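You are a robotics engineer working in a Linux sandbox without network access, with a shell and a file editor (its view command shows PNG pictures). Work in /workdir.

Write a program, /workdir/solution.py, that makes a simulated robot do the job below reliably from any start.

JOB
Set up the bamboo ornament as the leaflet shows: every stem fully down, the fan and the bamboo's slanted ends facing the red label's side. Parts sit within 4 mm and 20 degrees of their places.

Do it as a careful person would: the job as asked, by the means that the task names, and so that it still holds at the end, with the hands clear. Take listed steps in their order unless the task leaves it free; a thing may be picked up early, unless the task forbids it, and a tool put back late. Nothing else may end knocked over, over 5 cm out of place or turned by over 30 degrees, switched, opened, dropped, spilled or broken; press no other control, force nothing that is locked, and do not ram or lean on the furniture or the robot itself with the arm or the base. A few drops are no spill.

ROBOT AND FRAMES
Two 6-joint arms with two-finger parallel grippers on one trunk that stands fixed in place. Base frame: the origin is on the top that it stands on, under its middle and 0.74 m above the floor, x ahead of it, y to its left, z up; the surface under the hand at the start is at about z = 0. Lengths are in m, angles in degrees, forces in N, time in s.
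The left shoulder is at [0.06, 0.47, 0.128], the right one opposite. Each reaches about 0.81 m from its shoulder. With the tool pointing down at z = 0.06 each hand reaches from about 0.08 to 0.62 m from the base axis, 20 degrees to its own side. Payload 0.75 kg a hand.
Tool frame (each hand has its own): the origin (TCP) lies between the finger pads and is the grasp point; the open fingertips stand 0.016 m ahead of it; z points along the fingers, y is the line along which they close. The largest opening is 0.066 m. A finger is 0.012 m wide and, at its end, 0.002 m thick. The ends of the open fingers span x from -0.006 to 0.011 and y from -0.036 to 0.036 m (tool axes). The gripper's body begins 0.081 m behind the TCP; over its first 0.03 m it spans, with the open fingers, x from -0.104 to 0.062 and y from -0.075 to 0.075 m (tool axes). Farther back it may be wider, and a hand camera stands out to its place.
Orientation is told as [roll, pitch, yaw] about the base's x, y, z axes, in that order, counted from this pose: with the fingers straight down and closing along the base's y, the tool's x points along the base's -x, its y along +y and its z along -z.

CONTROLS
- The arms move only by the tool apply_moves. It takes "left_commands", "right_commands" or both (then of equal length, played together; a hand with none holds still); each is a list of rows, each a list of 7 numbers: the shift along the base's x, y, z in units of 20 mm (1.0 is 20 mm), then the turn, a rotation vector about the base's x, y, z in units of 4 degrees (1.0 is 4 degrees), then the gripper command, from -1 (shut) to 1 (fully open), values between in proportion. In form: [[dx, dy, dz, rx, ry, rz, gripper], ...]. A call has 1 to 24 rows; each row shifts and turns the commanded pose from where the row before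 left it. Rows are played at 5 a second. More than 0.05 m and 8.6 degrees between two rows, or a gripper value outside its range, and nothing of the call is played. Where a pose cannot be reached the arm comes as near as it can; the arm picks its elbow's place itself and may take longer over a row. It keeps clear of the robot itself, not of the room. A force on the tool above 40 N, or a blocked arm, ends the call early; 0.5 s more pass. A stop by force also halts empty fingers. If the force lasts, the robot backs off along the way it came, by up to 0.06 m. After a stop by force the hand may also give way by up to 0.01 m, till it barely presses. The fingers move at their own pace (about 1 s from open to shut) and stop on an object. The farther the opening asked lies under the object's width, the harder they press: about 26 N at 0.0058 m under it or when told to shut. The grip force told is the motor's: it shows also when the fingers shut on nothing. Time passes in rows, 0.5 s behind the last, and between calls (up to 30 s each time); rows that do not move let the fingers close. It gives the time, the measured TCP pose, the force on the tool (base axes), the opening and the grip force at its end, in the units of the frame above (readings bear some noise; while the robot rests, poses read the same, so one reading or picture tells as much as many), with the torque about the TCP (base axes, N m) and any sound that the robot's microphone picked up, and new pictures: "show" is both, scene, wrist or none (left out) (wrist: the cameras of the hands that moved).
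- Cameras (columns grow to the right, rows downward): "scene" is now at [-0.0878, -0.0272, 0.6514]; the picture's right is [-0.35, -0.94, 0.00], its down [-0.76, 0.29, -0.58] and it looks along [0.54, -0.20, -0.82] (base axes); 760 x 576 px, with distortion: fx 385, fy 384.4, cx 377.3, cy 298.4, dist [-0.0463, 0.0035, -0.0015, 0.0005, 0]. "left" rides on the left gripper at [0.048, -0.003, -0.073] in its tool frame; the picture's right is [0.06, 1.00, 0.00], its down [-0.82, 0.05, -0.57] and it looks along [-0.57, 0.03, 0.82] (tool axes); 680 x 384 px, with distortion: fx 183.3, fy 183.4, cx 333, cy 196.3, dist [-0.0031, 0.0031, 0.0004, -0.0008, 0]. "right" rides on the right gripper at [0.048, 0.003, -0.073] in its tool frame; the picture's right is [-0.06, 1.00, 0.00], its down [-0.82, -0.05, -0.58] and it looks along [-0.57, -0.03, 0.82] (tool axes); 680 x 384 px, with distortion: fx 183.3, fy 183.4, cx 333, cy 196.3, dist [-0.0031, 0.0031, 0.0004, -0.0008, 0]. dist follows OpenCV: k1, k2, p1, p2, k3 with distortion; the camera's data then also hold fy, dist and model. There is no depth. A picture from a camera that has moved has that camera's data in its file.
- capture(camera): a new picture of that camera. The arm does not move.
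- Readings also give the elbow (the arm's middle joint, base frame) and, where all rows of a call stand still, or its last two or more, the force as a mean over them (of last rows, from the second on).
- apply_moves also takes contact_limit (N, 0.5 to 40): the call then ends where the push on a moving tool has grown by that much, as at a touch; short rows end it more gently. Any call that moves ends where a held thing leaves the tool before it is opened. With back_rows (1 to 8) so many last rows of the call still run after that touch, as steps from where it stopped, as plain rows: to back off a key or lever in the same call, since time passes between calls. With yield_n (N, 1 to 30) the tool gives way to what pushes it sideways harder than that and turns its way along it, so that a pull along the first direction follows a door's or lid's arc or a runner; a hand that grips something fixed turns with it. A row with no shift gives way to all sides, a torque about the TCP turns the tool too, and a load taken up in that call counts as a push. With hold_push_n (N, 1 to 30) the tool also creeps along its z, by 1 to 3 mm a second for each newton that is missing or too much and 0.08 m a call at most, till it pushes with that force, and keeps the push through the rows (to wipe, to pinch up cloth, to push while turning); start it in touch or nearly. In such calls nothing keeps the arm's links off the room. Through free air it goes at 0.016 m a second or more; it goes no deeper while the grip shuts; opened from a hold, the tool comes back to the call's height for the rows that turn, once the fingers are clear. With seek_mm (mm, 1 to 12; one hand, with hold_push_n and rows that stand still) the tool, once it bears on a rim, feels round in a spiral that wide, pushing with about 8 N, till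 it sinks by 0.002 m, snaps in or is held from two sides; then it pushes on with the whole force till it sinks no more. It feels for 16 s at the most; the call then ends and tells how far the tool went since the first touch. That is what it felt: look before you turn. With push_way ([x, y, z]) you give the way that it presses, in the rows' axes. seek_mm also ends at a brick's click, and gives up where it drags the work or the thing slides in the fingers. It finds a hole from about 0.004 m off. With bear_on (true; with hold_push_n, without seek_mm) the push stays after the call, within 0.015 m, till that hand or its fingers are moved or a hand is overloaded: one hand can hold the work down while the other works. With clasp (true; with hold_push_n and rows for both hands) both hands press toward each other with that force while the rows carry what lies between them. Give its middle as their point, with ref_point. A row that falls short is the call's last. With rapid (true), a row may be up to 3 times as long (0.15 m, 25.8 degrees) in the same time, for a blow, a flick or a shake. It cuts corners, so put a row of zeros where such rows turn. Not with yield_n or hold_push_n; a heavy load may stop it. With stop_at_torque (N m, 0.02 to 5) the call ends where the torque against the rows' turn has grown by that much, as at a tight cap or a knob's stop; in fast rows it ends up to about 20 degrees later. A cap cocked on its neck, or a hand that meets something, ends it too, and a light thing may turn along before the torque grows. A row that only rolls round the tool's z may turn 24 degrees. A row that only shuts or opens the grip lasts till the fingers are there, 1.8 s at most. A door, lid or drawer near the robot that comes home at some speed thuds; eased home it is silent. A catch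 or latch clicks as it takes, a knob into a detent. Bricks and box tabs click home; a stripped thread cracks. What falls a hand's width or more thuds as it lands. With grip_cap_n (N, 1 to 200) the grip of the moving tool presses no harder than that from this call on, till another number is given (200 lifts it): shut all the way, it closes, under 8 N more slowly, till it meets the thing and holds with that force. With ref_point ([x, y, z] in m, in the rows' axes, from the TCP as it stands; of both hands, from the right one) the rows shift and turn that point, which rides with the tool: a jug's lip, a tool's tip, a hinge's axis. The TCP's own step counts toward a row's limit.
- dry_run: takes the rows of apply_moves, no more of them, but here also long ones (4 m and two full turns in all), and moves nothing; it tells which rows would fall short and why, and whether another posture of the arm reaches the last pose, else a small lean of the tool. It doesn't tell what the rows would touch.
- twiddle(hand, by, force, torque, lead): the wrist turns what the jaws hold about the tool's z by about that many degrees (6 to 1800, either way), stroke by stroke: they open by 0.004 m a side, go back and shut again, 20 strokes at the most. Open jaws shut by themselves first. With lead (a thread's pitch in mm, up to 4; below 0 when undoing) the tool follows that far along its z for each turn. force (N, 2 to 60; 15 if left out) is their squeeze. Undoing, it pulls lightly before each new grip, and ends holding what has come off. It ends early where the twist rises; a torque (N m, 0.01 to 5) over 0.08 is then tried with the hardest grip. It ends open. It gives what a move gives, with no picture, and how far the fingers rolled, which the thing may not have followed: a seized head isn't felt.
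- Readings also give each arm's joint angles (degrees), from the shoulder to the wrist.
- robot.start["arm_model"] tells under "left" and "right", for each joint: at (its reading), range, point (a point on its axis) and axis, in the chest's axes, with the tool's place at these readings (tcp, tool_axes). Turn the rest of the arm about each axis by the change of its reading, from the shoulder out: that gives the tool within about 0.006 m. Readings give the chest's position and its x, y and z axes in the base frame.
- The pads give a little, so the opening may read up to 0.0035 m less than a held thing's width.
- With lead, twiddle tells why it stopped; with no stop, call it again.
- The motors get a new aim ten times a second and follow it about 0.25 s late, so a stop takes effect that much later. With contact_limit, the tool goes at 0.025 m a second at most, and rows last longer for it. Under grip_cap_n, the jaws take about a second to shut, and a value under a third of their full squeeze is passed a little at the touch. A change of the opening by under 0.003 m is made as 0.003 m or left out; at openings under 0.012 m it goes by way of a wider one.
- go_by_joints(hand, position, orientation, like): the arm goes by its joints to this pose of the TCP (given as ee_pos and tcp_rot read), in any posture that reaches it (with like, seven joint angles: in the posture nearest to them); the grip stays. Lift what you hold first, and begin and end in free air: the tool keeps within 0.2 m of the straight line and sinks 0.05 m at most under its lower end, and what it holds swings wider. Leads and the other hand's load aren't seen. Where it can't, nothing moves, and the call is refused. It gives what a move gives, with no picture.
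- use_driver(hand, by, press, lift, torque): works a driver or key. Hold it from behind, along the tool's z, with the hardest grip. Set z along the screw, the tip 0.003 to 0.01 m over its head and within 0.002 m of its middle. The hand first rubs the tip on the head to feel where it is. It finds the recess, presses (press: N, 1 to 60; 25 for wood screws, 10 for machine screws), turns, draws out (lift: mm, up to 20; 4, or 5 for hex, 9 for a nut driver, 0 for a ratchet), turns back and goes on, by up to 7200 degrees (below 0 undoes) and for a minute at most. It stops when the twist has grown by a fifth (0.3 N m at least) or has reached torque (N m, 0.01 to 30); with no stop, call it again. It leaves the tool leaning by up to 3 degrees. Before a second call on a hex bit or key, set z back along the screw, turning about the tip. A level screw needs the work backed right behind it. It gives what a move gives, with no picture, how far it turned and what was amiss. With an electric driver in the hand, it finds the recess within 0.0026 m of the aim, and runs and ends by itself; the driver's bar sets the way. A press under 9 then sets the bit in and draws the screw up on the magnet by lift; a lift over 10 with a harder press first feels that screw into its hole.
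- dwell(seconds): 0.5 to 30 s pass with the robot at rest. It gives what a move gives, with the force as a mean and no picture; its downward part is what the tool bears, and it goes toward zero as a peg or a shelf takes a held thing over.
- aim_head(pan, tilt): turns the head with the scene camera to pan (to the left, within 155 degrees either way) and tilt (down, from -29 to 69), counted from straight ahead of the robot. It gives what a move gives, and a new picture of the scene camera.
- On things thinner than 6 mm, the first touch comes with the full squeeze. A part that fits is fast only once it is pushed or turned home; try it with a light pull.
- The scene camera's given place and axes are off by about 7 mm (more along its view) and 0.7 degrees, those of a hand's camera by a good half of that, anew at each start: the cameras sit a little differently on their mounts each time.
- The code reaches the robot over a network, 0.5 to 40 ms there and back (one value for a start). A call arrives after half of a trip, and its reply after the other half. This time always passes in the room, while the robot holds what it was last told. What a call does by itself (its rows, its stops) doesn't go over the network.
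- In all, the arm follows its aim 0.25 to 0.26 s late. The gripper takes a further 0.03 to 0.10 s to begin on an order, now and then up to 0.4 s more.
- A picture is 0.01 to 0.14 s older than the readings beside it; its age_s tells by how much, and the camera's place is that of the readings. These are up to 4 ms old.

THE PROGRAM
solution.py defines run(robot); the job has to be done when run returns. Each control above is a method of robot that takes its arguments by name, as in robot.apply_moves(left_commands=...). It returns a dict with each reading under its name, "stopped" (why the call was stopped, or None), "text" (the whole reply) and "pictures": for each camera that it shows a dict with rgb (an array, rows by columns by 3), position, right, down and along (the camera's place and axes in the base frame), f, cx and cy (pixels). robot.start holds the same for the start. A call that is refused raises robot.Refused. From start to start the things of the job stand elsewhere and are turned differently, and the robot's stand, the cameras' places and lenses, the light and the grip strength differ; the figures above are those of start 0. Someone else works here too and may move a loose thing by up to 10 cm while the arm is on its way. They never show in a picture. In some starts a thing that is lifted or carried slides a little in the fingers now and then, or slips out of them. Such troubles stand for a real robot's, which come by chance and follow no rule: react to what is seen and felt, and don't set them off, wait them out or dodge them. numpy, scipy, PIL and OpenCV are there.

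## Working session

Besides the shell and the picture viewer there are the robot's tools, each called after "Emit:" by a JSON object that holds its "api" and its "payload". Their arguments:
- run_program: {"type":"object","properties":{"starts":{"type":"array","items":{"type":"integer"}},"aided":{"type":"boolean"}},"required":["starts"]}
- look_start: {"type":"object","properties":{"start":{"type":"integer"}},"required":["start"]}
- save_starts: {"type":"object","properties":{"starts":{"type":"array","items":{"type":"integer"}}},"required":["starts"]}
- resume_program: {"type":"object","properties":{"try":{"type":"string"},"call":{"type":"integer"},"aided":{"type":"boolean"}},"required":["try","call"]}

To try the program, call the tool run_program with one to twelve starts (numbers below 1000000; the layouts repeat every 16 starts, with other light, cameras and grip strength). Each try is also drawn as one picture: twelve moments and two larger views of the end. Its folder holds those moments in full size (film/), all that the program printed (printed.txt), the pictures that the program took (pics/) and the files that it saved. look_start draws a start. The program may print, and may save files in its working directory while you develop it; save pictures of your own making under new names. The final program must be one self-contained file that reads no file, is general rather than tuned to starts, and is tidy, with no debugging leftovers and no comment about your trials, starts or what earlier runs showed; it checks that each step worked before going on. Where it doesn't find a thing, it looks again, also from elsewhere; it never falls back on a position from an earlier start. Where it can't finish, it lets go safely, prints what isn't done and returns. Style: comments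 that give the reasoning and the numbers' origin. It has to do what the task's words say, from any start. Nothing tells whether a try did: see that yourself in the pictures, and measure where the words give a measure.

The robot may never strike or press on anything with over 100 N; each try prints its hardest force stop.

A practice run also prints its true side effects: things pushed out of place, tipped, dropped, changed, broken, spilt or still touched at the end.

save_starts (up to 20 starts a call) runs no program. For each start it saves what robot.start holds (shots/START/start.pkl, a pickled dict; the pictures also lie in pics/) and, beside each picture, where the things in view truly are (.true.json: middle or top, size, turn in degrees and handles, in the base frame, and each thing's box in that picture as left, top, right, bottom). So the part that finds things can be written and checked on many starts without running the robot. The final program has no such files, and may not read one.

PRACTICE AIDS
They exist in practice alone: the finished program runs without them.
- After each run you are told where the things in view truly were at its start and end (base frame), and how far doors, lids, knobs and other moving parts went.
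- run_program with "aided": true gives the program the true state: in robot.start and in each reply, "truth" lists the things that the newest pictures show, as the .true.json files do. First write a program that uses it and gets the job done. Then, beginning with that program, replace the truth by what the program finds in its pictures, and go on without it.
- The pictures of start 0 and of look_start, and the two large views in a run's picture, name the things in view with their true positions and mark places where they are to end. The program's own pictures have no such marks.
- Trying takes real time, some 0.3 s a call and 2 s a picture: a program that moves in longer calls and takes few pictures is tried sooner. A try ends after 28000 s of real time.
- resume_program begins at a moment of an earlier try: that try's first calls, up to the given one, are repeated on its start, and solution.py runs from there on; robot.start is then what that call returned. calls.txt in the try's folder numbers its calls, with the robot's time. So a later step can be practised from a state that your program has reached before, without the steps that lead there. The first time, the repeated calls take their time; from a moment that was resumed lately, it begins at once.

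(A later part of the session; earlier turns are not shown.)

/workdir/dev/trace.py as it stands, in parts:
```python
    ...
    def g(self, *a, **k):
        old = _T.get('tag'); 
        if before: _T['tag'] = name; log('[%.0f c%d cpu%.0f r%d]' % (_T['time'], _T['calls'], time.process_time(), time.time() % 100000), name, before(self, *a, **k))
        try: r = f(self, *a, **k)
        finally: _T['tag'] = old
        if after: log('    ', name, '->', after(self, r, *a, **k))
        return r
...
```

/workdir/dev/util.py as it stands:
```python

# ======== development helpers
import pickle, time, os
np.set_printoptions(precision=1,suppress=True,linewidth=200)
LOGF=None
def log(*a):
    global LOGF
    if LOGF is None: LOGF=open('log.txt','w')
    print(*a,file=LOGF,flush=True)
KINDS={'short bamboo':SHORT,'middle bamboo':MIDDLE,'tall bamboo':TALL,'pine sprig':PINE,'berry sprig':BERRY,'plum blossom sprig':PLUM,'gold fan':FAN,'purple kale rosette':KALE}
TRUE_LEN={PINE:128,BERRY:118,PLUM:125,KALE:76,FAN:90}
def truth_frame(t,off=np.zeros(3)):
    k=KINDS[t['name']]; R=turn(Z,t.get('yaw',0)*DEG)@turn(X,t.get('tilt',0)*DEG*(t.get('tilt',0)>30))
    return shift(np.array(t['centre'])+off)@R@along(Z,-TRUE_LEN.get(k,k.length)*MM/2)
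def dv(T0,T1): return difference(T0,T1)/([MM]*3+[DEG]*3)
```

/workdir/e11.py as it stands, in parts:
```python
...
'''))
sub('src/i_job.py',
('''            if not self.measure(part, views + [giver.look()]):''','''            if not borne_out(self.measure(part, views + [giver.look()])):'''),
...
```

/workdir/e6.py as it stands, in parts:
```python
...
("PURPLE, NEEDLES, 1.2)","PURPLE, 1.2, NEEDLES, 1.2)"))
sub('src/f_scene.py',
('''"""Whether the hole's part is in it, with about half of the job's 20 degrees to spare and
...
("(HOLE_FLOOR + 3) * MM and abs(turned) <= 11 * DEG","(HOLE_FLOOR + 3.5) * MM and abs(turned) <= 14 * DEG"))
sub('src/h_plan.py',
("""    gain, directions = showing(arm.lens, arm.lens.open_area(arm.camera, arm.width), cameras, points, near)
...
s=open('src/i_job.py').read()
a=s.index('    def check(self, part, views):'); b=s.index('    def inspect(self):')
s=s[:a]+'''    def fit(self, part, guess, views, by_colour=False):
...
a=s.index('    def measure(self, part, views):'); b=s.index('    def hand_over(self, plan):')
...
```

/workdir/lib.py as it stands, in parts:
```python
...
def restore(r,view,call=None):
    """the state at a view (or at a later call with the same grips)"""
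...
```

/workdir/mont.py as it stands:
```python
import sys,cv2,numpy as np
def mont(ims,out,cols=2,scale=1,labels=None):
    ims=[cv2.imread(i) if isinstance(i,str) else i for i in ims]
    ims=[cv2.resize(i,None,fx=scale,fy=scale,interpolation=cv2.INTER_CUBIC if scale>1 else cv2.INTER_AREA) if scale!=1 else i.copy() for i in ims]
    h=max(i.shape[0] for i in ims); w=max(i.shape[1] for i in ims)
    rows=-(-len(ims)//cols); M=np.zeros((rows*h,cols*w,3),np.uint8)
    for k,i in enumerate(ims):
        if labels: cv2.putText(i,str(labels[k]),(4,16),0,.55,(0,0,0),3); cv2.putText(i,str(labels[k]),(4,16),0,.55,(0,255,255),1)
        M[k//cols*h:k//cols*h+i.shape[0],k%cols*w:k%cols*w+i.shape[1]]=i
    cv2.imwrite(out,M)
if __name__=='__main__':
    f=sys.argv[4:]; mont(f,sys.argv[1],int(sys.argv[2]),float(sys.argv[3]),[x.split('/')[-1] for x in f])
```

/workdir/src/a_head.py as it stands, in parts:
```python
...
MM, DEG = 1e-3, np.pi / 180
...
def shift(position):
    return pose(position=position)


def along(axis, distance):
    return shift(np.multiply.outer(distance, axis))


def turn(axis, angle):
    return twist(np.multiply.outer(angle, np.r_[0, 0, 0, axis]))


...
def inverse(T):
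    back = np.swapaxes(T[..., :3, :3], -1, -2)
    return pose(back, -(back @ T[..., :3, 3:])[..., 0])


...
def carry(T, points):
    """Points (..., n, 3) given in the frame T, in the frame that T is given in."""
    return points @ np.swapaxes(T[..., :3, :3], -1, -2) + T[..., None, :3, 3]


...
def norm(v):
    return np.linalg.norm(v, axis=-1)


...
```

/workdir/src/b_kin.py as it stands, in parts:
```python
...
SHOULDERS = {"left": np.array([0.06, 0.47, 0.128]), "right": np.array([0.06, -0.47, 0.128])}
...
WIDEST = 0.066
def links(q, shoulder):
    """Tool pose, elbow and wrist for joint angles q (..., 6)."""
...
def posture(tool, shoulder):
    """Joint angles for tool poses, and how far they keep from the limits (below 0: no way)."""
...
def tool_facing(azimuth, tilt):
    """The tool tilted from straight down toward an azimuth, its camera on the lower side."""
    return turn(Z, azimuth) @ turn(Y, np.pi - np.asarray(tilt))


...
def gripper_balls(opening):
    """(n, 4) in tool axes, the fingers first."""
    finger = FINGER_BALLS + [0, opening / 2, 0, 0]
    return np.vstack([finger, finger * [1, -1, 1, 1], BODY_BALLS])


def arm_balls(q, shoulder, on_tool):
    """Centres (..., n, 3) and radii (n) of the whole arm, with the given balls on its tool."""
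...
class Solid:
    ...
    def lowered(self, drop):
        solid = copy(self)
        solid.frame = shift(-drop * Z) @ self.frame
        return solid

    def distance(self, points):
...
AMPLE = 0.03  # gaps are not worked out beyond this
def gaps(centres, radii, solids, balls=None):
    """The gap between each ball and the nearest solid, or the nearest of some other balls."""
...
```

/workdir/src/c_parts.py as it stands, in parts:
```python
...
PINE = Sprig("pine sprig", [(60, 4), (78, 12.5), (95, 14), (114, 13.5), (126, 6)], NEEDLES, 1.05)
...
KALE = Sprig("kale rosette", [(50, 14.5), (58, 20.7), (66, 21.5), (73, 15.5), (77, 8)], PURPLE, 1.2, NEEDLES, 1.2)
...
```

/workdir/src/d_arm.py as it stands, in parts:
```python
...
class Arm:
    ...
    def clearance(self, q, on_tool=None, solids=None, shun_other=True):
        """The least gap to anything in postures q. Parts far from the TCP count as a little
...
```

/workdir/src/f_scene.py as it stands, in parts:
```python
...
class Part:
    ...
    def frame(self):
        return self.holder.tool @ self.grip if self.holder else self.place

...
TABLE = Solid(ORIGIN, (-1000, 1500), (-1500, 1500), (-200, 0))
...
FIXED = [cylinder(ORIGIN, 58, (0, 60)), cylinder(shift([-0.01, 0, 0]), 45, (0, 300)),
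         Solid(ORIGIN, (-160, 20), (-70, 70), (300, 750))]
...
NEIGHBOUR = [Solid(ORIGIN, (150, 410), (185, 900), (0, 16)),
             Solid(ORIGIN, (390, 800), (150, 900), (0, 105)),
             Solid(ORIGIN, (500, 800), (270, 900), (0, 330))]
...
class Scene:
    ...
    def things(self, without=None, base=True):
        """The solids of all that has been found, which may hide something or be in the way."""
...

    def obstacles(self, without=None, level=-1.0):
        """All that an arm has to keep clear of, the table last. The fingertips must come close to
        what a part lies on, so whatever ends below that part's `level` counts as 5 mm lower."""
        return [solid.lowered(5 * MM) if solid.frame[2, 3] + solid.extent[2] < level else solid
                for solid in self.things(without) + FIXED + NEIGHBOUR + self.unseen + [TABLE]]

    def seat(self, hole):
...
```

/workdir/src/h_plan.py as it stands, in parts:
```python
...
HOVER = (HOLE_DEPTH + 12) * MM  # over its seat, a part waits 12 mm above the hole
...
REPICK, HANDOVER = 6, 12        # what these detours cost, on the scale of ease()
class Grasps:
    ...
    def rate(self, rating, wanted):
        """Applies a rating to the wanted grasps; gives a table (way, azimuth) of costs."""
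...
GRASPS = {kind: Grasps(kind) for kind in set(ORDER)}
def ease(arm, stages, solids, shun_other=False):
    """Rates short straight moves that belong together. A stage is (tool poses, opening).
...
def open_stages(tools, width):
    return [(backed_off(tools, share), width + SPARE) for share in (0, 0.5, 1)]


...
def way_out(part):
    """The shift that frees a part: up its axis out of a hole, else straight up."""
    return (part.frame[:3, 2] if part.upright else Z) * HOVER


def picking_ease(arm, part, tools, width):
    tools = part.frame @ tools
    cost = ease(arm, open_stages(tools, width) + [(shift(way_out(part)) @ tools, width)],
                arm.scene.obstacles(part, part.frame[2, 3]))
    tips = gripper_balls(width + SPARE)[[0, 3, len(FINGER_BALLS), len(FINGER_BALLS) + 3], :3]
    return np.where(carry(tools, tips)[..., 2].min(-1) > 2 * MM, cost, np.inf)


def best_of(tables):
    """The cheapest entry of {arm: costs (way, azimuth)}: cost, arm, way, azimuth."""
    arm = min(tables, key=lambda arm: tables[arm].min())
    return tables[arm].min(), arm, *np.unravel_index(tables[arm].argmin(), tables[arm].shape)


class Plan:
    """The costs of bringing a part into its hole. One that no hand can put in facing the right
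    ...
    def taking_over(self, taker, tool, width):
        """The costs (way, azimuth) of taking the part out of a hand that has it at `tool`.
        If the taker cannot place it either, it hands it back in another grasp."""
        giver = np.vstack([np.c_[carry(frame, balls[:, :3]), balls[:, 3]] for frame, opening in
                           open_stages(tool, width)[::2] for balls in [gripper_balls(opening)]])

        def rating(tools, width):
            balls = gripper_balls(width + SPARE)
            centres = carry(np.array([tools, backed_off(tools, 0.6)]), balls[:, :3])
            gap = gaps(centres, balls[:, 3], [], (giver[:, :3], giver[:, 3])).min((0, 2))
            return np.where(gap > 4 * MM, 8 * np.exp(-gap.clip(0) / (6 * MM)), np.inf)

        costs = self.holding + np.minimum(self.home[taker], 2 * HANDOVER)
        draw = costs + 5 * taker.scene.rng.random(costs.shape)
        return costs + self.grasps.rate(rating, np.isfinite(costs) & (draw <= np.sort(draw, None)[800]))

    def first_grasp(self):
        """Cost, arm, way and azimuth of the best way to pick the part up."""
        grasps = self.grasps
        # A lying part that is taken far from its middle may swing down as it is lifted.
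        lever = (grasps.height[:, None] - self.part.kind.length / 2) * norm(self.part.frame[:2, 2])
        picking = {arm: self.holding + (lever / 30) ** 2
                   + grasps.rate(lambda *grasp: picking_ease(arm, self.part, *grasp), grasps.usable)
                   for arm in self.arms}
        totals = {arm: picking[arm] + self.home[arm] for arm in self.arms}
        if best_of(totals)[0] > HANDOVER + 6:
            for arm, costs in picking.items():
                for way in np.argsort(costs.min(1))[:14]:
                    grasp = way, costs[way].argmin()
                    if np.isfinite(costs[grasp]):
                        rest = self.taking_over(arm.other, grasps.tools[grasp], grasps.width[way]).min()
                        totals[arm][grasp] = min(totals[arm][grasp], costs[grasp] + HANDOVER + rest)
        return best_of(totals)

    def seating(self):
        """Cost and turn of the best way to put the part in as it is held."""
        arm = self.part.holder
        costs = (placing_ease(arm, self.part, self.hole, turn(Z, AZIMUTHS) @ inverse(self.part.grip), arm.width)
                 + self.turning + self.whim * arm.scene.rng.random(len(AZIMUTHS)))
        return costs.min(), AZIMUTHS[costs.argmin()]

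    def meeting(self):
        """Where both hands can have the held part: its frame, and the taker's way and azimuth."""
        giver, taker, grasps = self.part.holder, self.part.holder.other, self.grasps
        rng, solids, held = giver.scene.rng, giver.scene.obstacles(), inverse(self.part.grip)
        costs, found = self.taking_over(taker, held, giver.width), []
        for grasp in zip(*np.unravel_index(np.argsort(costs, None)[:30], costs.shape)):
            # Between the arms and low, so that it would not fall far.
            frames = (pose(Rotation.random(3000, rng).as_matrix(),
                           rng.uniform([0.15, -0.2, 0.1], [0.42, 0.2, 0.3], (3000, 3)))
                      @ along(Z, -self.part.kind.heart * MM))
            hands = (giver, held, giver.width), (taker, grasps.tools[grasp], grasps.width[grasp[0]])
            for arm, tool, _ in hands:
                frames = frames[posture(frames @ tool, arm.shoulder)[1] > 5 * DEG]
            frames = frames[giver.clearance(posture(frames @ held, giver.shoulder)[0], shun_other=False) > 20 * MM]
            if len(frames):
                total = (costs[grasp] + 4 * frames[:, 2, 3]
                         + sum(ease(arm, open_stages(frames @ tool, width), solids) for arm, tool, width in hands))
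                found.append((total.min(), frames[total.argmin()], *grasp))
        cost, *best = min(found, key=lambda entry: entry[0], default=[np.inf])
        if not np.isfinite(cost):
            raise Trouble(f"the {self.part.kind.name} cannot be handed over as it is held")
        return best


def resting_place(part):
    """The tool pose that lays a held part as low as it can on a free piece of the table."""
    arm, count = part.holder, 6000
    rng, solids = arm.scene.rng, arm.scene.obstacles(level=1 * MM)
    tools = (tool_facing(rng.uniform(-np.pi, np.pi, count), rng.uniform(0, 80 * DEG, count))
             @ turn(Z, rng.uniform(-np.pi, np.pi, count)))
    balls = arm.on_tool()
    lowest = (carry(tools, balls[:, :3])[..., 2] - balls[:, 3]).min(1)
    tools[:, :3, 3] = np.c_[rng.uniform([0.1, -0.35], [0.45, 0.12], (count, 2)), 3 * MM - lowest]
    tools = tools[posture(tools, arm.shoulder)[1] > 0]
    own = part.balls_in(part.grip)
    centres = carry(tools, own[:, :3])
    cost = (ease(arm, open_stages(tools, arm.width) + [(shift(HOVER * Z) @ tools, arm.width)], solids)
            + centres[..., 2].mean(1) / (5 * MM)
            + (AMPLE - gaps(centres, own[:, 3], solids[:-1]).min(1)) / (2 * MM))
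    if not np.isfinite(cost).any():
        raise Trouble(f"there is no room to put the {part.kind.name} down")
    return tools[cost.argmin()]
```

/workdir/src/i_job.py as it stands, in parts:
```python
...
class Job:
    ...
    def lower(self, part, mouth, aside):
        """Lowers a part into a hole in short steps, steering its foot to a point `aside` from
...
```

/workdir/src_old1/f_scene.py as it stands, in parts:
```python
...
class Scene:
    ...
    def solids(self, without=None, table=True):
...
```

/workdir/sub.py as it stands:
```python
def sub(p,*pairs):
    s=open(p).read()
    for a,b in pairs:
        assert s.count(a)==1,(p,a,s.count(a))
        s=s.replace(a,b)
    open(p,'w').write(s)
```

```bash
cd /workdir && python - <<'EOF'
from sub import sub
sub('src/f_scene.py',
("""    def obstacles(self, without=None, level=-1.0):
        \"\"\"All that an arm has to keep clear of, the table last. The fingertips must come close to
        what a part lies on, so whatever ends below that part's `level` counts as 5 mm lower.\"\"\"
        return [solid.lowered(5 * MM) if solid.frame[2, 3] + solid.extent[2] < level else solid
                for solid in self.things(without) + FIXED + NEIGHBOUR + self.unseen + [TABLE]]
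""","""    def obstacles(self, without=None):
        return self.things(without) + FIXED + NEIGHBOUR + self.unseen + [TABLE]

    def around(self, part):
        \"\"\"The obstacles to taking a part up. The fingers must come close to the table and to what
        the part lies on, so these count as 5 mm lower.\"\"\"
        level = max(part.frame[2, 3], 1 * MM)
        return [solid.lowered(5 * MM) if solid.frame[2, 3] + solid.extent[2] < level else solid
                for solid in self.obstacles(part)]
"""))
sub('src/i_job.py',("scene.obstacles(part, part.frame[2, 3])","scene.around(part)"))
sub('src/h_plan.py',
("""    cost = ease(arm, open_stages(tools, width) + [(shift(way_out(part)) @ tools, width)],
                arm.scene.obstacles(part, part.frame[2, 3]))
""","""    cost = ease(arm, open_stages(tools, width) + [(shift(way_out(part)) @ tools, width)], arm.scene.around(part))
"""),
("""    rng, solids = arm.scene.rng, arm.scene.obstacles(level=1 * MM)
""","""    rng, solids = arm.scene.rng, [solid for solid in arm.scene.obstacles() if solid is not TABLE]
"""),
("""    cost = (ease(arm, open_stages(tools, arm.width) + [(shift(HOVER * Z) @ tools, arm.width)], solids)
            + centres[..., 2].mean(1) / (5 * MM)
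            + (AMPLE - gaps(centres, own[:, 3], solids[:-1]).min(1)) / (2 * MM))
""","""    stages = open_stages(tools, arm.width) + [(shift(HOVER * Z) @ tools, arm.width)]
    cost = (ease(arm, stages, solids + [TABLE.lowered(5 * MM)]) + centres[..., 2].mean(1) / (5 * MM)
            + (AMPLE - gaps(centres, own[:, 3], solids).min(1)) / (2 * MM))
"""),
("""        \"\"\"The costs (way, azimuth) of taking the part out of a hand that has it at `tool`.
        If the taker cannot place it either, it hands it back in another grasp.\"\"\"
""","""        \"\"\"The costs (way, azimuth) of taking the part out of a hand that has it at `tool`. Only the
        grasps that promise most, by and large, are worked out.\"\"\"
"""),
("""        costs = self.holding + np.minimum(self.home[taker], 2 * HANDOVER)
        draw = costs + 5 * taker.scene.rng.random(costs.shape)
        return costs + self.grasps.rate(rating, np.isfinite(costs) & (draw <= np.sort(draw, None)[800]))
""","""        draw = self.holding + self.onward(taker) + 5 * taker.scene.rng.random(self.holding.shape)
        return self.holding + self.grasps.rate(rating, np.isfinite(draw) & (draw <= np.sort(draw, None)[800]))

    def onward(self, arm):
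        \"\"\"Roughly what is left to do: a hand that cannot place the part can still hand it back.\"\"\"
        return np.minimum(self.home[arm], 2 * HANDOVER)

    def totals(self, taking):
        \"\"\"Adds what is left to do to {arm: costs of taking the part}. If it cannot be placed well
        from any of these grasps, the best few at each height are weighed for handing it over.\"\"\"
        grasps, totals = self.grasps, {arm: costs + self.home[arm] for arm, costs in taking.items()}
        if best_of(totals)[0] < HANDOVER + 6:
            return totals
        for arm, costs in taking.items():
            ways = np.argsort(costs.min(1))[:np.isfinite(costs).any(1).sum()]
            for height in np.unique(grasps.height):
                for way in ways[grasps.height[ways] == height][:3]:
                    grasp = way, costs[way].argmin()
                    rest = self.taking_over(arm.other, grasps.tools[grasp], grasps.width[way]) + self.onward(arm.other)
                    totals[arm][grasp] = min(totals[arm][grasp], costs[grasp] + HANDOVER + rest.min())
        return totals
"""),
("""        picking = {arm: self.holding + (lever / 30) ** 2
                   + grasps.rate(lambda *grasp: picking_ease(arm, self.part, *grasp), grasps.usable)
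                   for arm in self.arms}
        totals = {arm: picking[arm] + self.home[arm] for arm in self.arms}
        if best_of(totals)[0] > HANDOVER + 6:
            for arm, costs in picking.items():
                for way in np.argsort(costs.min(1))[:14]:
                    grasp = way, costs[way].argmin()
                    if np.isfinite(costs[grasp]):
                        rest = self.taking_over(arm.other, grasps.tools[grasp], grasps.width[way]).min()
                        totals[arm][grasp] = min(totals[arm][grasp], costs[grasp] + HANDOVER + rest)
        return best_of(totals)
""","""        return best_of(self.totals({
            arm: self.holding + (lever / 30) ** 2
            + grasps.rate(lambda *grasp: picking_ease(arm, self.part, *grasp), grasps.usable) for arm in self.arms}))
"""),
("""        costs, found = self.taking_over(taker, held, giver.width), []
""","""        costs, found = self.totals({taker: self.taking_over(taker, held, giver.width)})[taker], []
"""))
EOF
cat > t95.py <<'EOF'
from lib import *
D,sc,arms,V=restore('020_start118',126); A=list(arms.values()); p=sc.parts[8]; G=GRASPS[KALE]
t=time.time(); c,a,w,z=Plan(A,p,8,0).first_grasp(); print(c,a.side,G.height[w],G.tilt[w],G.depth[w],time.time()-t)
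for rep in range(2):
  D,sc,arms,V=restore('020_start118',127); A=list(arms.values()); p=sc.parts[8]; sc.rng=np.random.default_rng(rep)
  for n in range(6):
    pl=Plan(A,p,8,0); c,tn=pl.seating(); print(' seat',c)
    if np.isfinite(c): break
    t=time.time(); F,w,z=pl.meeting(); tk=p.holder.other; print('  ',tk.side,G.height[w],G.tilt[w],G.depth[w],z,round(time.time()-t,1))
    p.holder.load=None; p.holder=tk; tk.load=p; p.grip=inverse(G.tools[w,z]); tk.width=G.width[w]
EOF
python t95.py; sed -n 136,175p runs/020_start117/log.txt | cut -c1-150 | grep -n "pine\|first"; sed -n 1,30p runs/020_start120/log.txt | grep pine | cut -c1-150; sed -n 190,282p runs/020_start120/log.txt | grep "pine\|first" | cut -c1-150
```

```text
22.867315187252572 left 16.0 60.0 -12.0 0.802384614944458
 seat inf
   right 16.0 180.0 0.0 28 3.0
 seat inf
   left 62.0 10.0 0.0 19 1.6
 seat inf
   right 16.0 155.0 0.0 9 3.0
 seat inf
   left 62.0 0.0 0.0 0 1.7
 seat inf
   right 16.0 155.0 0.0 26 2.2
 seat inf
   left 62.0 0.0 0.0 35 1.1
 seat inf
   right 16.0 180.0 0.0 26 2.0
 seat inf
   left 62.0 0.0 0.0 16 1.1
 seat inf
   right 62.0 180.0 0.0 7 2.1
 seat inf
   left 16.0 70.0 -7.0 7 1.5
 seat inf
   right 62.0 30.0 -7.0 25 1.4
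 seat 1.7635431843007812
1:      fit#121 pine  [54, 55] 1.03/164  [ 0.6 -0.4 -1.2 -0.3  0.4  0. ] TRUE [ 0.4 -0.2 -1.1] tilt 0/0 yaw 33.0/-132
4:      fit#122 pine  [56, 57] 0.87/137  [ 0.1  0.4  1.4 -0.   0.3  0. ] TRUE [-0.2  0.5 -3.1] tilt 0/0 yaw 32.0/-132
5:      fit#123 pine  [56, 57] 0.87/139  [ 0.2  0.5  1.5 -0.1  0.4  0. ] TRUE [-0.3  0.5 -3.2] tilt 0/1 yaw 32.0/-132
6:      fit#124 pine  [56, 57] 0.87/139  [ 0.2  0.5  1.5 -0.1  0.5  0. ] TRUE [-0.3  0.5 -3.2] tilt 0/1 yaw 32.0/-132
7:      fit#125 pine  [56, 57] 0.87/139  [ 0.3  0.4  1.5 -0.   0.5  0. ] TRUE [-0.3  0.5 -3.2] tilt 0/1 yaw 32.0/-132
9:      fit#126 pine  [58, 59] 1.00/159  [-0.2  0.3  0.9 -0.4 -0.2  0. ] TRUE [ 0.8  0.5 -0.9] tilt 0/0 yaw 32.0/-132 col 0.49
10:     verify -> pine   z 0.9 yaw -50
11:[390 c153 cpu79 r95287] fill ================ 4 pine sprig
12:     first_grasp -> cost inf
13:[390 c153 cpu79 r95288] recover ('TROUBLE', Trouble('no way was found to take the pine sprig'), [0.0458, 0.066])
18:      fit#130 pine  [60, 61, 62, 63, 64] 0.57/92  [-0.2  0.1 -0.1 -0.1 -0.   0. ] TRUE [ 0.5  0.5 -0.8] tilt 0/1 yaw 32.0/-132 col 0.55
26:    find pine sprig 5 1.03/240 [ 180.5 -129.2   15.4] [-1.  -0.2 -0. ]
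31:       pine sprig [322.9 -84.1  35.9] [ 0. -0.  1.] -132 
32:       pine sprig [ 180.5 -129.2   15.4] [-1.  -0.2 -0. ] -75 
38:     first_grasp -> cost 3.0
39:[447 c167 cpu86 r95365] pick ('right', 'pine sprig', 'h82 t50 d-7 az330', 'TRUE [0.5 2.3 0.2] tilt 90/91 yaw 104.0/-75')
40:      fit#142 pine  [65] 1.27/153  [-0.3 -0.5  0.2  0.   0.2  0. ] TRUE [0.9 1.8 0.1] tilt 90/91 yaw 104.0/-74 col 0.60
    find pine sprig 15 1.07/253 [ 244.6 -428.2   14.3] [-0.3  1.   0. ]
    find pine sprig 15 1.14/268 [ 389.4 -179.    15.5] [-0.  1. -0.]
       pine sprig [ 244.6 -428.2   14.3] [-0.3  1.   0. ] 18 
       pine sprig [ 389.6 -178.7   14.9] [-0.  1. -0.] 1 
      fit#140 pine  [81, 82] 0.75/201  [ 0.2 -0.2  0.5  0.4  1.3  0. ] TRUE [-0.5 -0.5 -0.4] tilt 0/1 yaw -157.0/47 col 0.76
     verify -> pine   z 0.5 yaw -79
[505 c225 cpu78 r95469] fill ================ 4 pine sprig
     first_grasp -> cost inf
[505 c225 cpu78 r95469] recover ('TROUBLE', Trouble('no way was found to take the pine sprig'), [0.058, 0.0659])
      fit#145 pine  [83, 84, 85, 86, 87] 0.87/152  [-0.9 -0.4 -0.5  0.4 -0.5  0. ] TRUE [-1.2  0.1 -0. ] tilt 0/1 yaw -157.0/48 col 0.60
    find pine sprig 5 0.93/266 [ 243.7 -428.6   14.3] [-0.3  1.  -0. ]
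       pine sprig [ 243.6 -428.6   14.3] [-0.3  1.  -0. ] 17 
       pine sprig [ 218.4 -233.1   35.5] [0. 0. 1.] 48 
     first_grasp -> cost inf
[557 c238 cpu86 r95531] recover ('TROUBLE', Trouble('no way was found to take the pine sprig'), [0.0659, 0.0659])
      fit#161 pine  [88, 89, 90, 91, 92] 0.41/73  [-0.7  0.2 -0.7  0.1  0.5  0. ] TRUE [-0.5  0.1  0.3] tilt 0/2 yaw -157.0/48 col 0.39
    find pine sprig 5 1.00/253 [ 244.  -428.4   13.9] [-0.3  1.   0. ]
       pine sprig [ 244.1 -428.4   13.9] [-0.3  1.   0. ] 17 
       pine sprig [ 218.5 -232.6   35.5] [0. 0. 1.] 48 
     first_grasp -> cost inf
[593 c245 cpu93 r95576] recover ('TROUBLE', Trouble('no way was found to take the pine sprig'), [0.0659, 0.0659])
      fit#178 pine  [93, 94, 95, 96, 97] 0.24/83  [ 0.   0.1 -0.3 -0.  -0.2  0. ] TRUE [-1.1 -0.6 -0.2] tilt 0/1 yaw -157.0/47 col 0.56
    find pine sprig 5 1.13/288 [ 244.2 -428.9   14.4] [-0.3  1.   0. ]
       pine sprig [ 244.2 -428.9   14.3] [-0.3  1.   0. ] 18 
       pine sprig [ 218.1 -233.9   35.5] [0. 0. 1.] 47 
     first_grasp -> cost 8.3
[638 c254 cpu99 r95632] pick ('right', 'pine sprig', 'h109 t80 d-7 az40', 'TRUE [-0.1 -0.9 -0.5] tilt 90/89 yaw -163.0/18')
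      fit#190 pine  [98] 1.11/114  [-0.5  0.2  1.2 -0.5  0.1  0. ] TRUE [ 0.6 -2.  -0.9] tilt 90/89 yaw -163.0/18 col 0.49
```

```bash
cd /workdir && cat > t96.py <<'EOF'
from lib import *
for r,view,ip in ('020_start117',59,4),('020_start120',82,3),('018_start72',16,3):
    D,sc,arms,V=restore(r,view); A=list(arms.values())
    for p in sc.parts[3:5]:
        if p.upright: continue
        G=GRASPS[PINE]; pl=Plan(A,p,4,0); print(r,p.frame[:3,3]/MM,p.frame[:3,2].round(2).tolist(),[ (h,s.frame[:2,3]/MM) for h,s in sc.stands.items()])
        for a in A:
            c=G.rate(lambda *g: picking_ease(a,p,*g),G.usable); print('  ',a.side,'pick %.1f'%c.min(),np.isfinite(c).sum(),'home %.1f'%pl.home[a].min(),'tot %.1f'%(c+pl.home[a]).min(), sorted({(int(G.height[w]),int(G.tilt[w]),int(G.depth[w])) for w in np.flatnonzero(np.isfinite(c).any(1))})[:12])
        print('  ',pl.first_grasp()[0])
EOF
python t96.py
```

```text
020_start117 [ 180.2 -126.5    2.8] [-0.96, -0.26, 0.05] [((83, 64), array([221.7,  58.5])), ((64, 64), array([ 318.8, -398.5]))]
   right pick inf 0 home 0.1 tot inf []
   left pick inf 0 home inf tot inf []
   inf
020_start120 [ 244.6 -428.2   14.3] [-0.3, 0.95, 0.01] [((83, 64), array([374. ,  73.9])), ((64, 64), array([ 344.9, -380.8]))]
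   right pick inf 0 home 0.1 tot inf []
   left pick inf 0 home 0.4 tot inf []
   inf
018_start72 [ 390.1 -178.6   15.6] [-0.02, 1.0, -0.03] [((83, 64), array([375. ,  73.8])), ((64, 64), array([ 345.6, -380.4]))]
   right pick 0.3 91 home 0.1 tot 1.4 [(26, 70, -12), (26, 70, -7), (26, 80, -12), (26, 80, -7), (26, 90, -12), (26, 90, -7), (26, 110, -12), (26, 110, -7), (26, 130, -12), (26, 130, -7), (39, 60, -12), (39, 60, -7)]
   left pick 3.7 2 home 0.1 tot 4.9 [(39, 60, -12), (39, 60, -7)]
   4.303312789715202
018_start72 [ 245.1 -428.7   13.4] [-0.29, 0.96, 0.0] [((83, 64), array([375. ,  73.8])), ((64, 64), array([ 345.6, -380.4]))]
   right pick 1.6 8 home 0.1 tot 1.7 [(82, 80, -7), (95, 80, -7), (95, 90, -7), (109, 80, -7), (109, 90, -7)]
   left pick inf 0 home 0.1 tot inf []
   4.466505925002354
```

```bash
cd /workdir && cat > t97.py <<'EOF'
from lib import *
for r,view in ('020_start120',82),('018_start72',16):
    D,sc,arms,V=restore(r,view); a=arms['right']; p=[p for p in sc.parts[3:5] if p.frame[1,3]<-.4][0]; G=GRASPS[PINE]
    print(r,'errors',a.errors[:6]/DEG,a.errors[6:9]/MM,'w',a.width)
    rows=[]
    for w in range(len(G.height)):
        for z in range(36):
            if not G.usable[w,z]: continue
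            T=p.frame@G.tools[w,z]; st=open_stages(T,G.width[w])+[(shift(way_out(p))@T,G.width[w])]
            q,room=posture(np.array([t for t,_ in st]),a.shoulder)
            if room.min()<-3*DEG or T[2,2]>-.3: continue
            gap=[float(a.clearance(x,gripper_balls(o),sc.around(p),False)/MM) for x,(_,o) in zip(q,st)]
            rows.append((min(gap),G.height[w],G.tilt[w],G.depth[w],z,room.min()/DEG,np.abs(q-q[0]).max()/DEG,np.round(gap,1).tolist(),q[np.argmin(gap)],st[np.argmin(gap)][1]))
    rows.sort(key=lambda x:-x[0])
    for x in rows[:6]:
        print(' h%d t%d d%d az%d room %.1f swing %.0f'%x[1:7],x[7]); 
        c,rr=arm_balls(x[8],a.shoulder,gripper_balls(x[9]))
        print('      ',[((s.frame[:3,3]/MM).round().tolist(),int((s.distance(c)-rr).argmin()),round((s.distance(c)-rr).min()/MM)) for s in sc.around(p) if (s.distance(c)-rr).min()<.008])
EOF
python t97.py; grep "find pine" runs/020_start117/log.txt | head -5
```

```text
020_start120 errors [ 0.5  0.5 -0.3 -1.2 -0.1  0.7] [-0.4 -1.  -0.2] w 0.058
 h109 t80 d-7 az4 room 18.5 swing 13 [3.0, 6.2, 10.0, 2.9]
       [([190.0, -191.0, 128.0], 82, 7)]
 h109 t70 d-7 az2 room 14.8 swing 12 [-0.2, 7.2, 8.4, 8.6]
       [([222.0, -167.0, 34.0], 82, 5), ([250.0, 0.0, -105.0], 0, 1)]
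 h26 t90 d-12 az5 room 16.7 swing 13 [-0.8, 6.0, 13.2, 14.9]
       [([310.0, -419.0, 97.0], 69, 2)]
 h26 t90 d-7 az5 room 16.3 swing 13 [-0.9, 3.4, 10.9, 13.3]
       [([305.0, -348.0, 93.0], 60, 8), ([310.0, -419.0, 97.0], 69, 2)]
 h95 t80 d-7 az4 room 16.8 swing 13 [-1.0, 12.5, 15.7, 9.0]
       [([250.0, 0.0, -105.0], 0, 6)]
 h95 t70 d-7 az3 room 16.4 swing 12 [-1.1, 2.6, 12.6, 9.3]
       [([222.0, -167.0, 34.0], 82, 3), ([250.0, 0.0, -105.0], 0, 3)]
018_start72 errors [ 0.4  0.4 -0.4 -1.2 -0.1  1.2] [-0.4 -0.9 -0.3] w 0.0659
 h109 t90 d-7 az33 room 21.7 swing 12 [7.3, 19.3, 30.0, 30.0]
       []
 h109 t80 d-7 az33 room 25.1 swing 11 [7.2, 21.9, 28.6, 30.0]
       [([250.0, 0.0, -105.0], 0, 8)]
 h95 t80 d-7 az33 room 23.6 swing 12 [7.1, 24.7, 30.0, 30.0]
       [([250.0, 0.0, -105.0], 0, 8)]
 h109 t90 d-7 az34 room 27.7 swing 11 [6.1, 9.2, 20.2, 18.7]
       [([250.0, 0.0, -105.0], 33, 7)]
 h109 t80 d-7 az34 room 30.7 swing 10 [6.0, 23.4, 30.0, 30.0]
       [([250.0, 0.0, -105.0], 30, 7)]
 h95 t80 d-7 az34 room 29.4 swing 11 [6.0, 15.8, 28.0, 21.3]
       [([250.0, 0.0, -105.0], 30, 7)]
    find pine sprig 15 0.96/283 [ 136.5 -202.6   15.5] [ 0.4 -0.9 -0. ]
    find pine sprig 15 0.70/186 [  -4.7 -172.9   13.6] [ 1.   0.2 -0. ]
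    find pine sprig 17 0.74/252 [ 179.2 -126.8    3.2] [-1.  -0.3  0. ]
    find pine sprig 18 0.82/243 [ 178.5 -126.1   -0.4] [-1.  -0.3  0.1]
    find pine sprig 5 1.03/240 [ 180.5 -129.2   15.4] [-1.  -0.2 -0. ]
```

```bash
cd /workdir && cat > t98.py <<'EOF'
from lib import *
D,sc,arms,V=restore('020_start120',82); a=arms['right']; p=[p for p in sc.parts[3:5] if p.frame[1,3]<-.4][0]; G=GRASPS[PINE]
rng=np.random.default_rng(0); N=12000
up=np.arctan2(p.frame[2,1],p.frame[2,0]); print('holds',PINE.holds)
for flip in 0,180:
  for name,hs,w in ('head',(82,112),.028),('stem',(26,52),.0116):
    h=rng.uniform(*hs,N); t=rng.uniform(20,130,N); d=rng.uniform(-12 if name=='stem' else -9,0,N); az=rng.uniform(-40,40,N)
    T=along(Z,h*MM)@tool_facing(up+np.pi+az*DEG,t*DEG)@along(Z,d*MM)@turn(Z,flip*DEG)
    for arm in arms.values():
        c=picking_ease(arm,p,T,w); ok=np.flatnonzero(np.isfinite(c))
        if not len(ok): print(flip,name,arm.side,'none'); continue
        ok=ok[np.argsort(c[ok])]; print(flip,name,arm.side,len(ok),[('%.0f %.0f %.0f %.0f: %.1f'%(h[i],t[i],d[i],az[i],c[i])) for i in ok[:5]], 'range t',np.percentile(t[ok],[0,100]),'az',np.percentile(az[ok],[0,100]),'h',np.percentile(h[ok],[0,100]))
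T=p.frame@along(Z,95*MM)@tool_facing(up+np.pi,80*DEG)@along(Z,-7*MM); q=posture(T,a.shoulder)[0]; print(q/DEG)
c,r=arm_balls(q,a.shoulder,gripper_balls(.038)); n=len(gripper_balls(.038))
print('own',((norm(c[:n:3,None]-c[None,-4:])-r[:n:3,None]-r[-4:]).min()/MM)); hand=gripper_balls(WIDEST); g=gaps(carry(links(q-a.errors[:6],SHOULDERS['right'])[0],hand[:,:3]),hand[:,3],[a.guard]); print('guard',g.min()/MM,g.argmin())
print([((s.frame[:3,3]/MM).round().tolist(),int((s.distance(c)-r).argmin()),round((s.distance(c)-r).min()/MM)) for s in sc.around(p) if (s.distance(c)-r).min()<.02])
EOF
python t98.py
```

```text
holds [(np.int64(52), 5.8), (np.int64(39), 5.8), (np.int64(26), 5.8), (np.float64(82.0), 14), (np.float64(95.5), 14), (np.float64(109.0), 14)]
0 head right 15 ['112 88 -8 -11: 2.6', '105 83 -8 -11: 3.2', '108 89 -8 -11: 3.4', '99 82 -8 -11: 3.6', '93 74 -7 -14: 3.6'] range t [72.2 96.8] az [-14.6  -7.4] h [ 90.2 111.9]
0 head left none
0 stem right 9 ['47 99 -11 -6: 4.1', '51 99 -12 -6: 4.5', '29 90 -9 -6: 4.5', '44 92 -10 -7: 4.7', '30 89 -10 -6: 4.8'] range t [84.2 99.4] az [-7.7 -5.6] h [29.4 51. ]
0 stem left none
180 head right 228 ['107 87 -8 -1: 0.9', '98 86 -8 -2: 1.0', '104 92 -9 -4: 1.0', '104 88 -8 -1: 1.0', '105 90 -7 1: 1.0'] range t [ 67.8 102. ] az [-15.1  13.8] h [ 82.1 112. ]
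180 head left none
180 stem right 46 ['45 59 -11 -4: 1.9', '50 63 -8 -5: 2.6', '43 60 -10 -5: 2.7', '48 60 -10 -1: 2.8', '48 62 -8 -5: 2.9'] range t [50.  98.8] az [-9.1  4.7] h [32.7 52. ]
180 stem left none
[ 48.7  -9.1 144.8 -10.7  49.8 -51.4]
own 148.01266692547148
guard 23.78421187916486 77
[([190.0, -191.0, 128.0], 82, -1), ([217.0, -234.0, 67.0], 82, 3), ([217.0, -234.0, 128.0], 82, -14), ([305.0, -348.0, 93.0], 69, 19), ([250.0, 0.0, -105.0], 0, 11)]
```

```bash
cd /workdir && wc -l src/*.py && cat build.sh && cat src/a_head.py
```

```text
   102 src/a_head.py
   146 src/b_kin.py
    92 src/bb_looks.py
   207 src/c_parts.py
   313 src/d_arm.py
   244 src/e_view.py
   153 src/f_scene.py
   502 src/g_find.py
   272 src/h_plan.py
   466 src/i_job.py
  2497 total
#!/bin/bash
# build.sh extra files...
cd /workdir; export LC_ALL=C; cat src/*.py "$@" > solution.py
from collections import namedtuple
from contextlib import suppress
from copy import copy

import cv2
import numpy as np
from scipy.ndimage import map_coordinates
from scipy.optimize import least_squares
from scipy.spatial.distance import cdist
from scipy.spatial.transform import Rotation

MM, DEG = 1e-3, np.pi / 180
X, Y, Z = np.eye(3)
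ORIGIN = np.eye(4)


class Trouble(Exception):
    """A step did not work; the caller looks again and tries anew."""


class NoWay(Trouble):
    """An arm cannot get to where it was sent; it has not set out."""


class Unseen(Trouble):
    """The pictures do not show a part in the fingers that should have it."""


# ---------------------------------------------------------------- poses
# A pose is a 4 x 4 matrix. All helpers also take stacks of them.

def pose(rotation=np.eye(3), position=(0, 0, 0)):
    rotation, position = np.asarray(rotation, float), np.asarray(position, float)
    T = np.zeros(np.broadcast_shapes(rotation.shape[:-2], position.shape[:-1]) + (4, 4))
    T[..., :3, :3], T[..., :3, 3], T[..., 3, 3] = rotation, position, 1
    return T


def shift(position):
    return pose(position=position)


def along(axis, distance):
    return shift(np.multiply.outer(distance, axis))


def turn(axis, angle):
    return twist(np.multiply.outer(angle, np.r_[0, 0, 0, axis]))


def twist(step):
    """The pose of a shift (first three numbers) and a rotation vector (last three)."""
    step = np.asarray(step, float)
    rotation = Rotation.from_rotvec(step[..., 3:].reshape(-1, 3)).as_matrix()
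    return pose(rotation.reshape(step.shape[:-1] + (3, 3)), step[..., :3])


def inverse(T):
    back = np.swapaxes(T[..., :3, :3], -1, -2)
    return pose(back, -(back @ T[..., :3, 3:])[..., 0])


def trued(T):
    """Rid of the rounding errors that would grow as poses are built on one another."""
    rotation = T[..., :3, :3]
    return pose(1.5 * rotation - 0.5 * rotation @ np.swapaxes(rotation, -1, -2) @ rotation, T[..., :3, 3])


def carry(T, points):
    """Points (..., n, 3) given in the frame T, in the frame that T is given in."""
    return points @ np.swapaxes(T[..., :3, :3], -1, -2) + T[..., None, :3, 3]


def difference(start, end):
    """The shift and the rotation vector, in base axes, that lead from one pose to another."""
    rotation = end[..., :3, :3] @ np.swapaxes(start[..., :3, :3], -1, -2)
    vector = Rotation.from_matrix(rotation.reshape(-1, 3, 3)).as_rotvec()
    return np.concatenate([end[..., :3, 3] - start[..., :3, 3],
                           vector.reshape(rotation.shape[:-2] + (3,))], -1)


def norm(v):
    return np.linalg.norm(v, axis=-1)


def unit(v):
    return v / (norm(v)[..., None] + 1e-12)


def wrapped(angle):
    return (angle + np.pi) % (2 * np.pi) - np.pi


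def heading(T):
    return np.arctan2(T[..., 1, 0], T[..., 0, 0])


def grid(*axes):
    """All combinations of the given values, one in each row."""
    return np.stack(np.meshgrid(*axes, indexing="ij"), -1).reshape(-1, len(axes)).astype(float)
```

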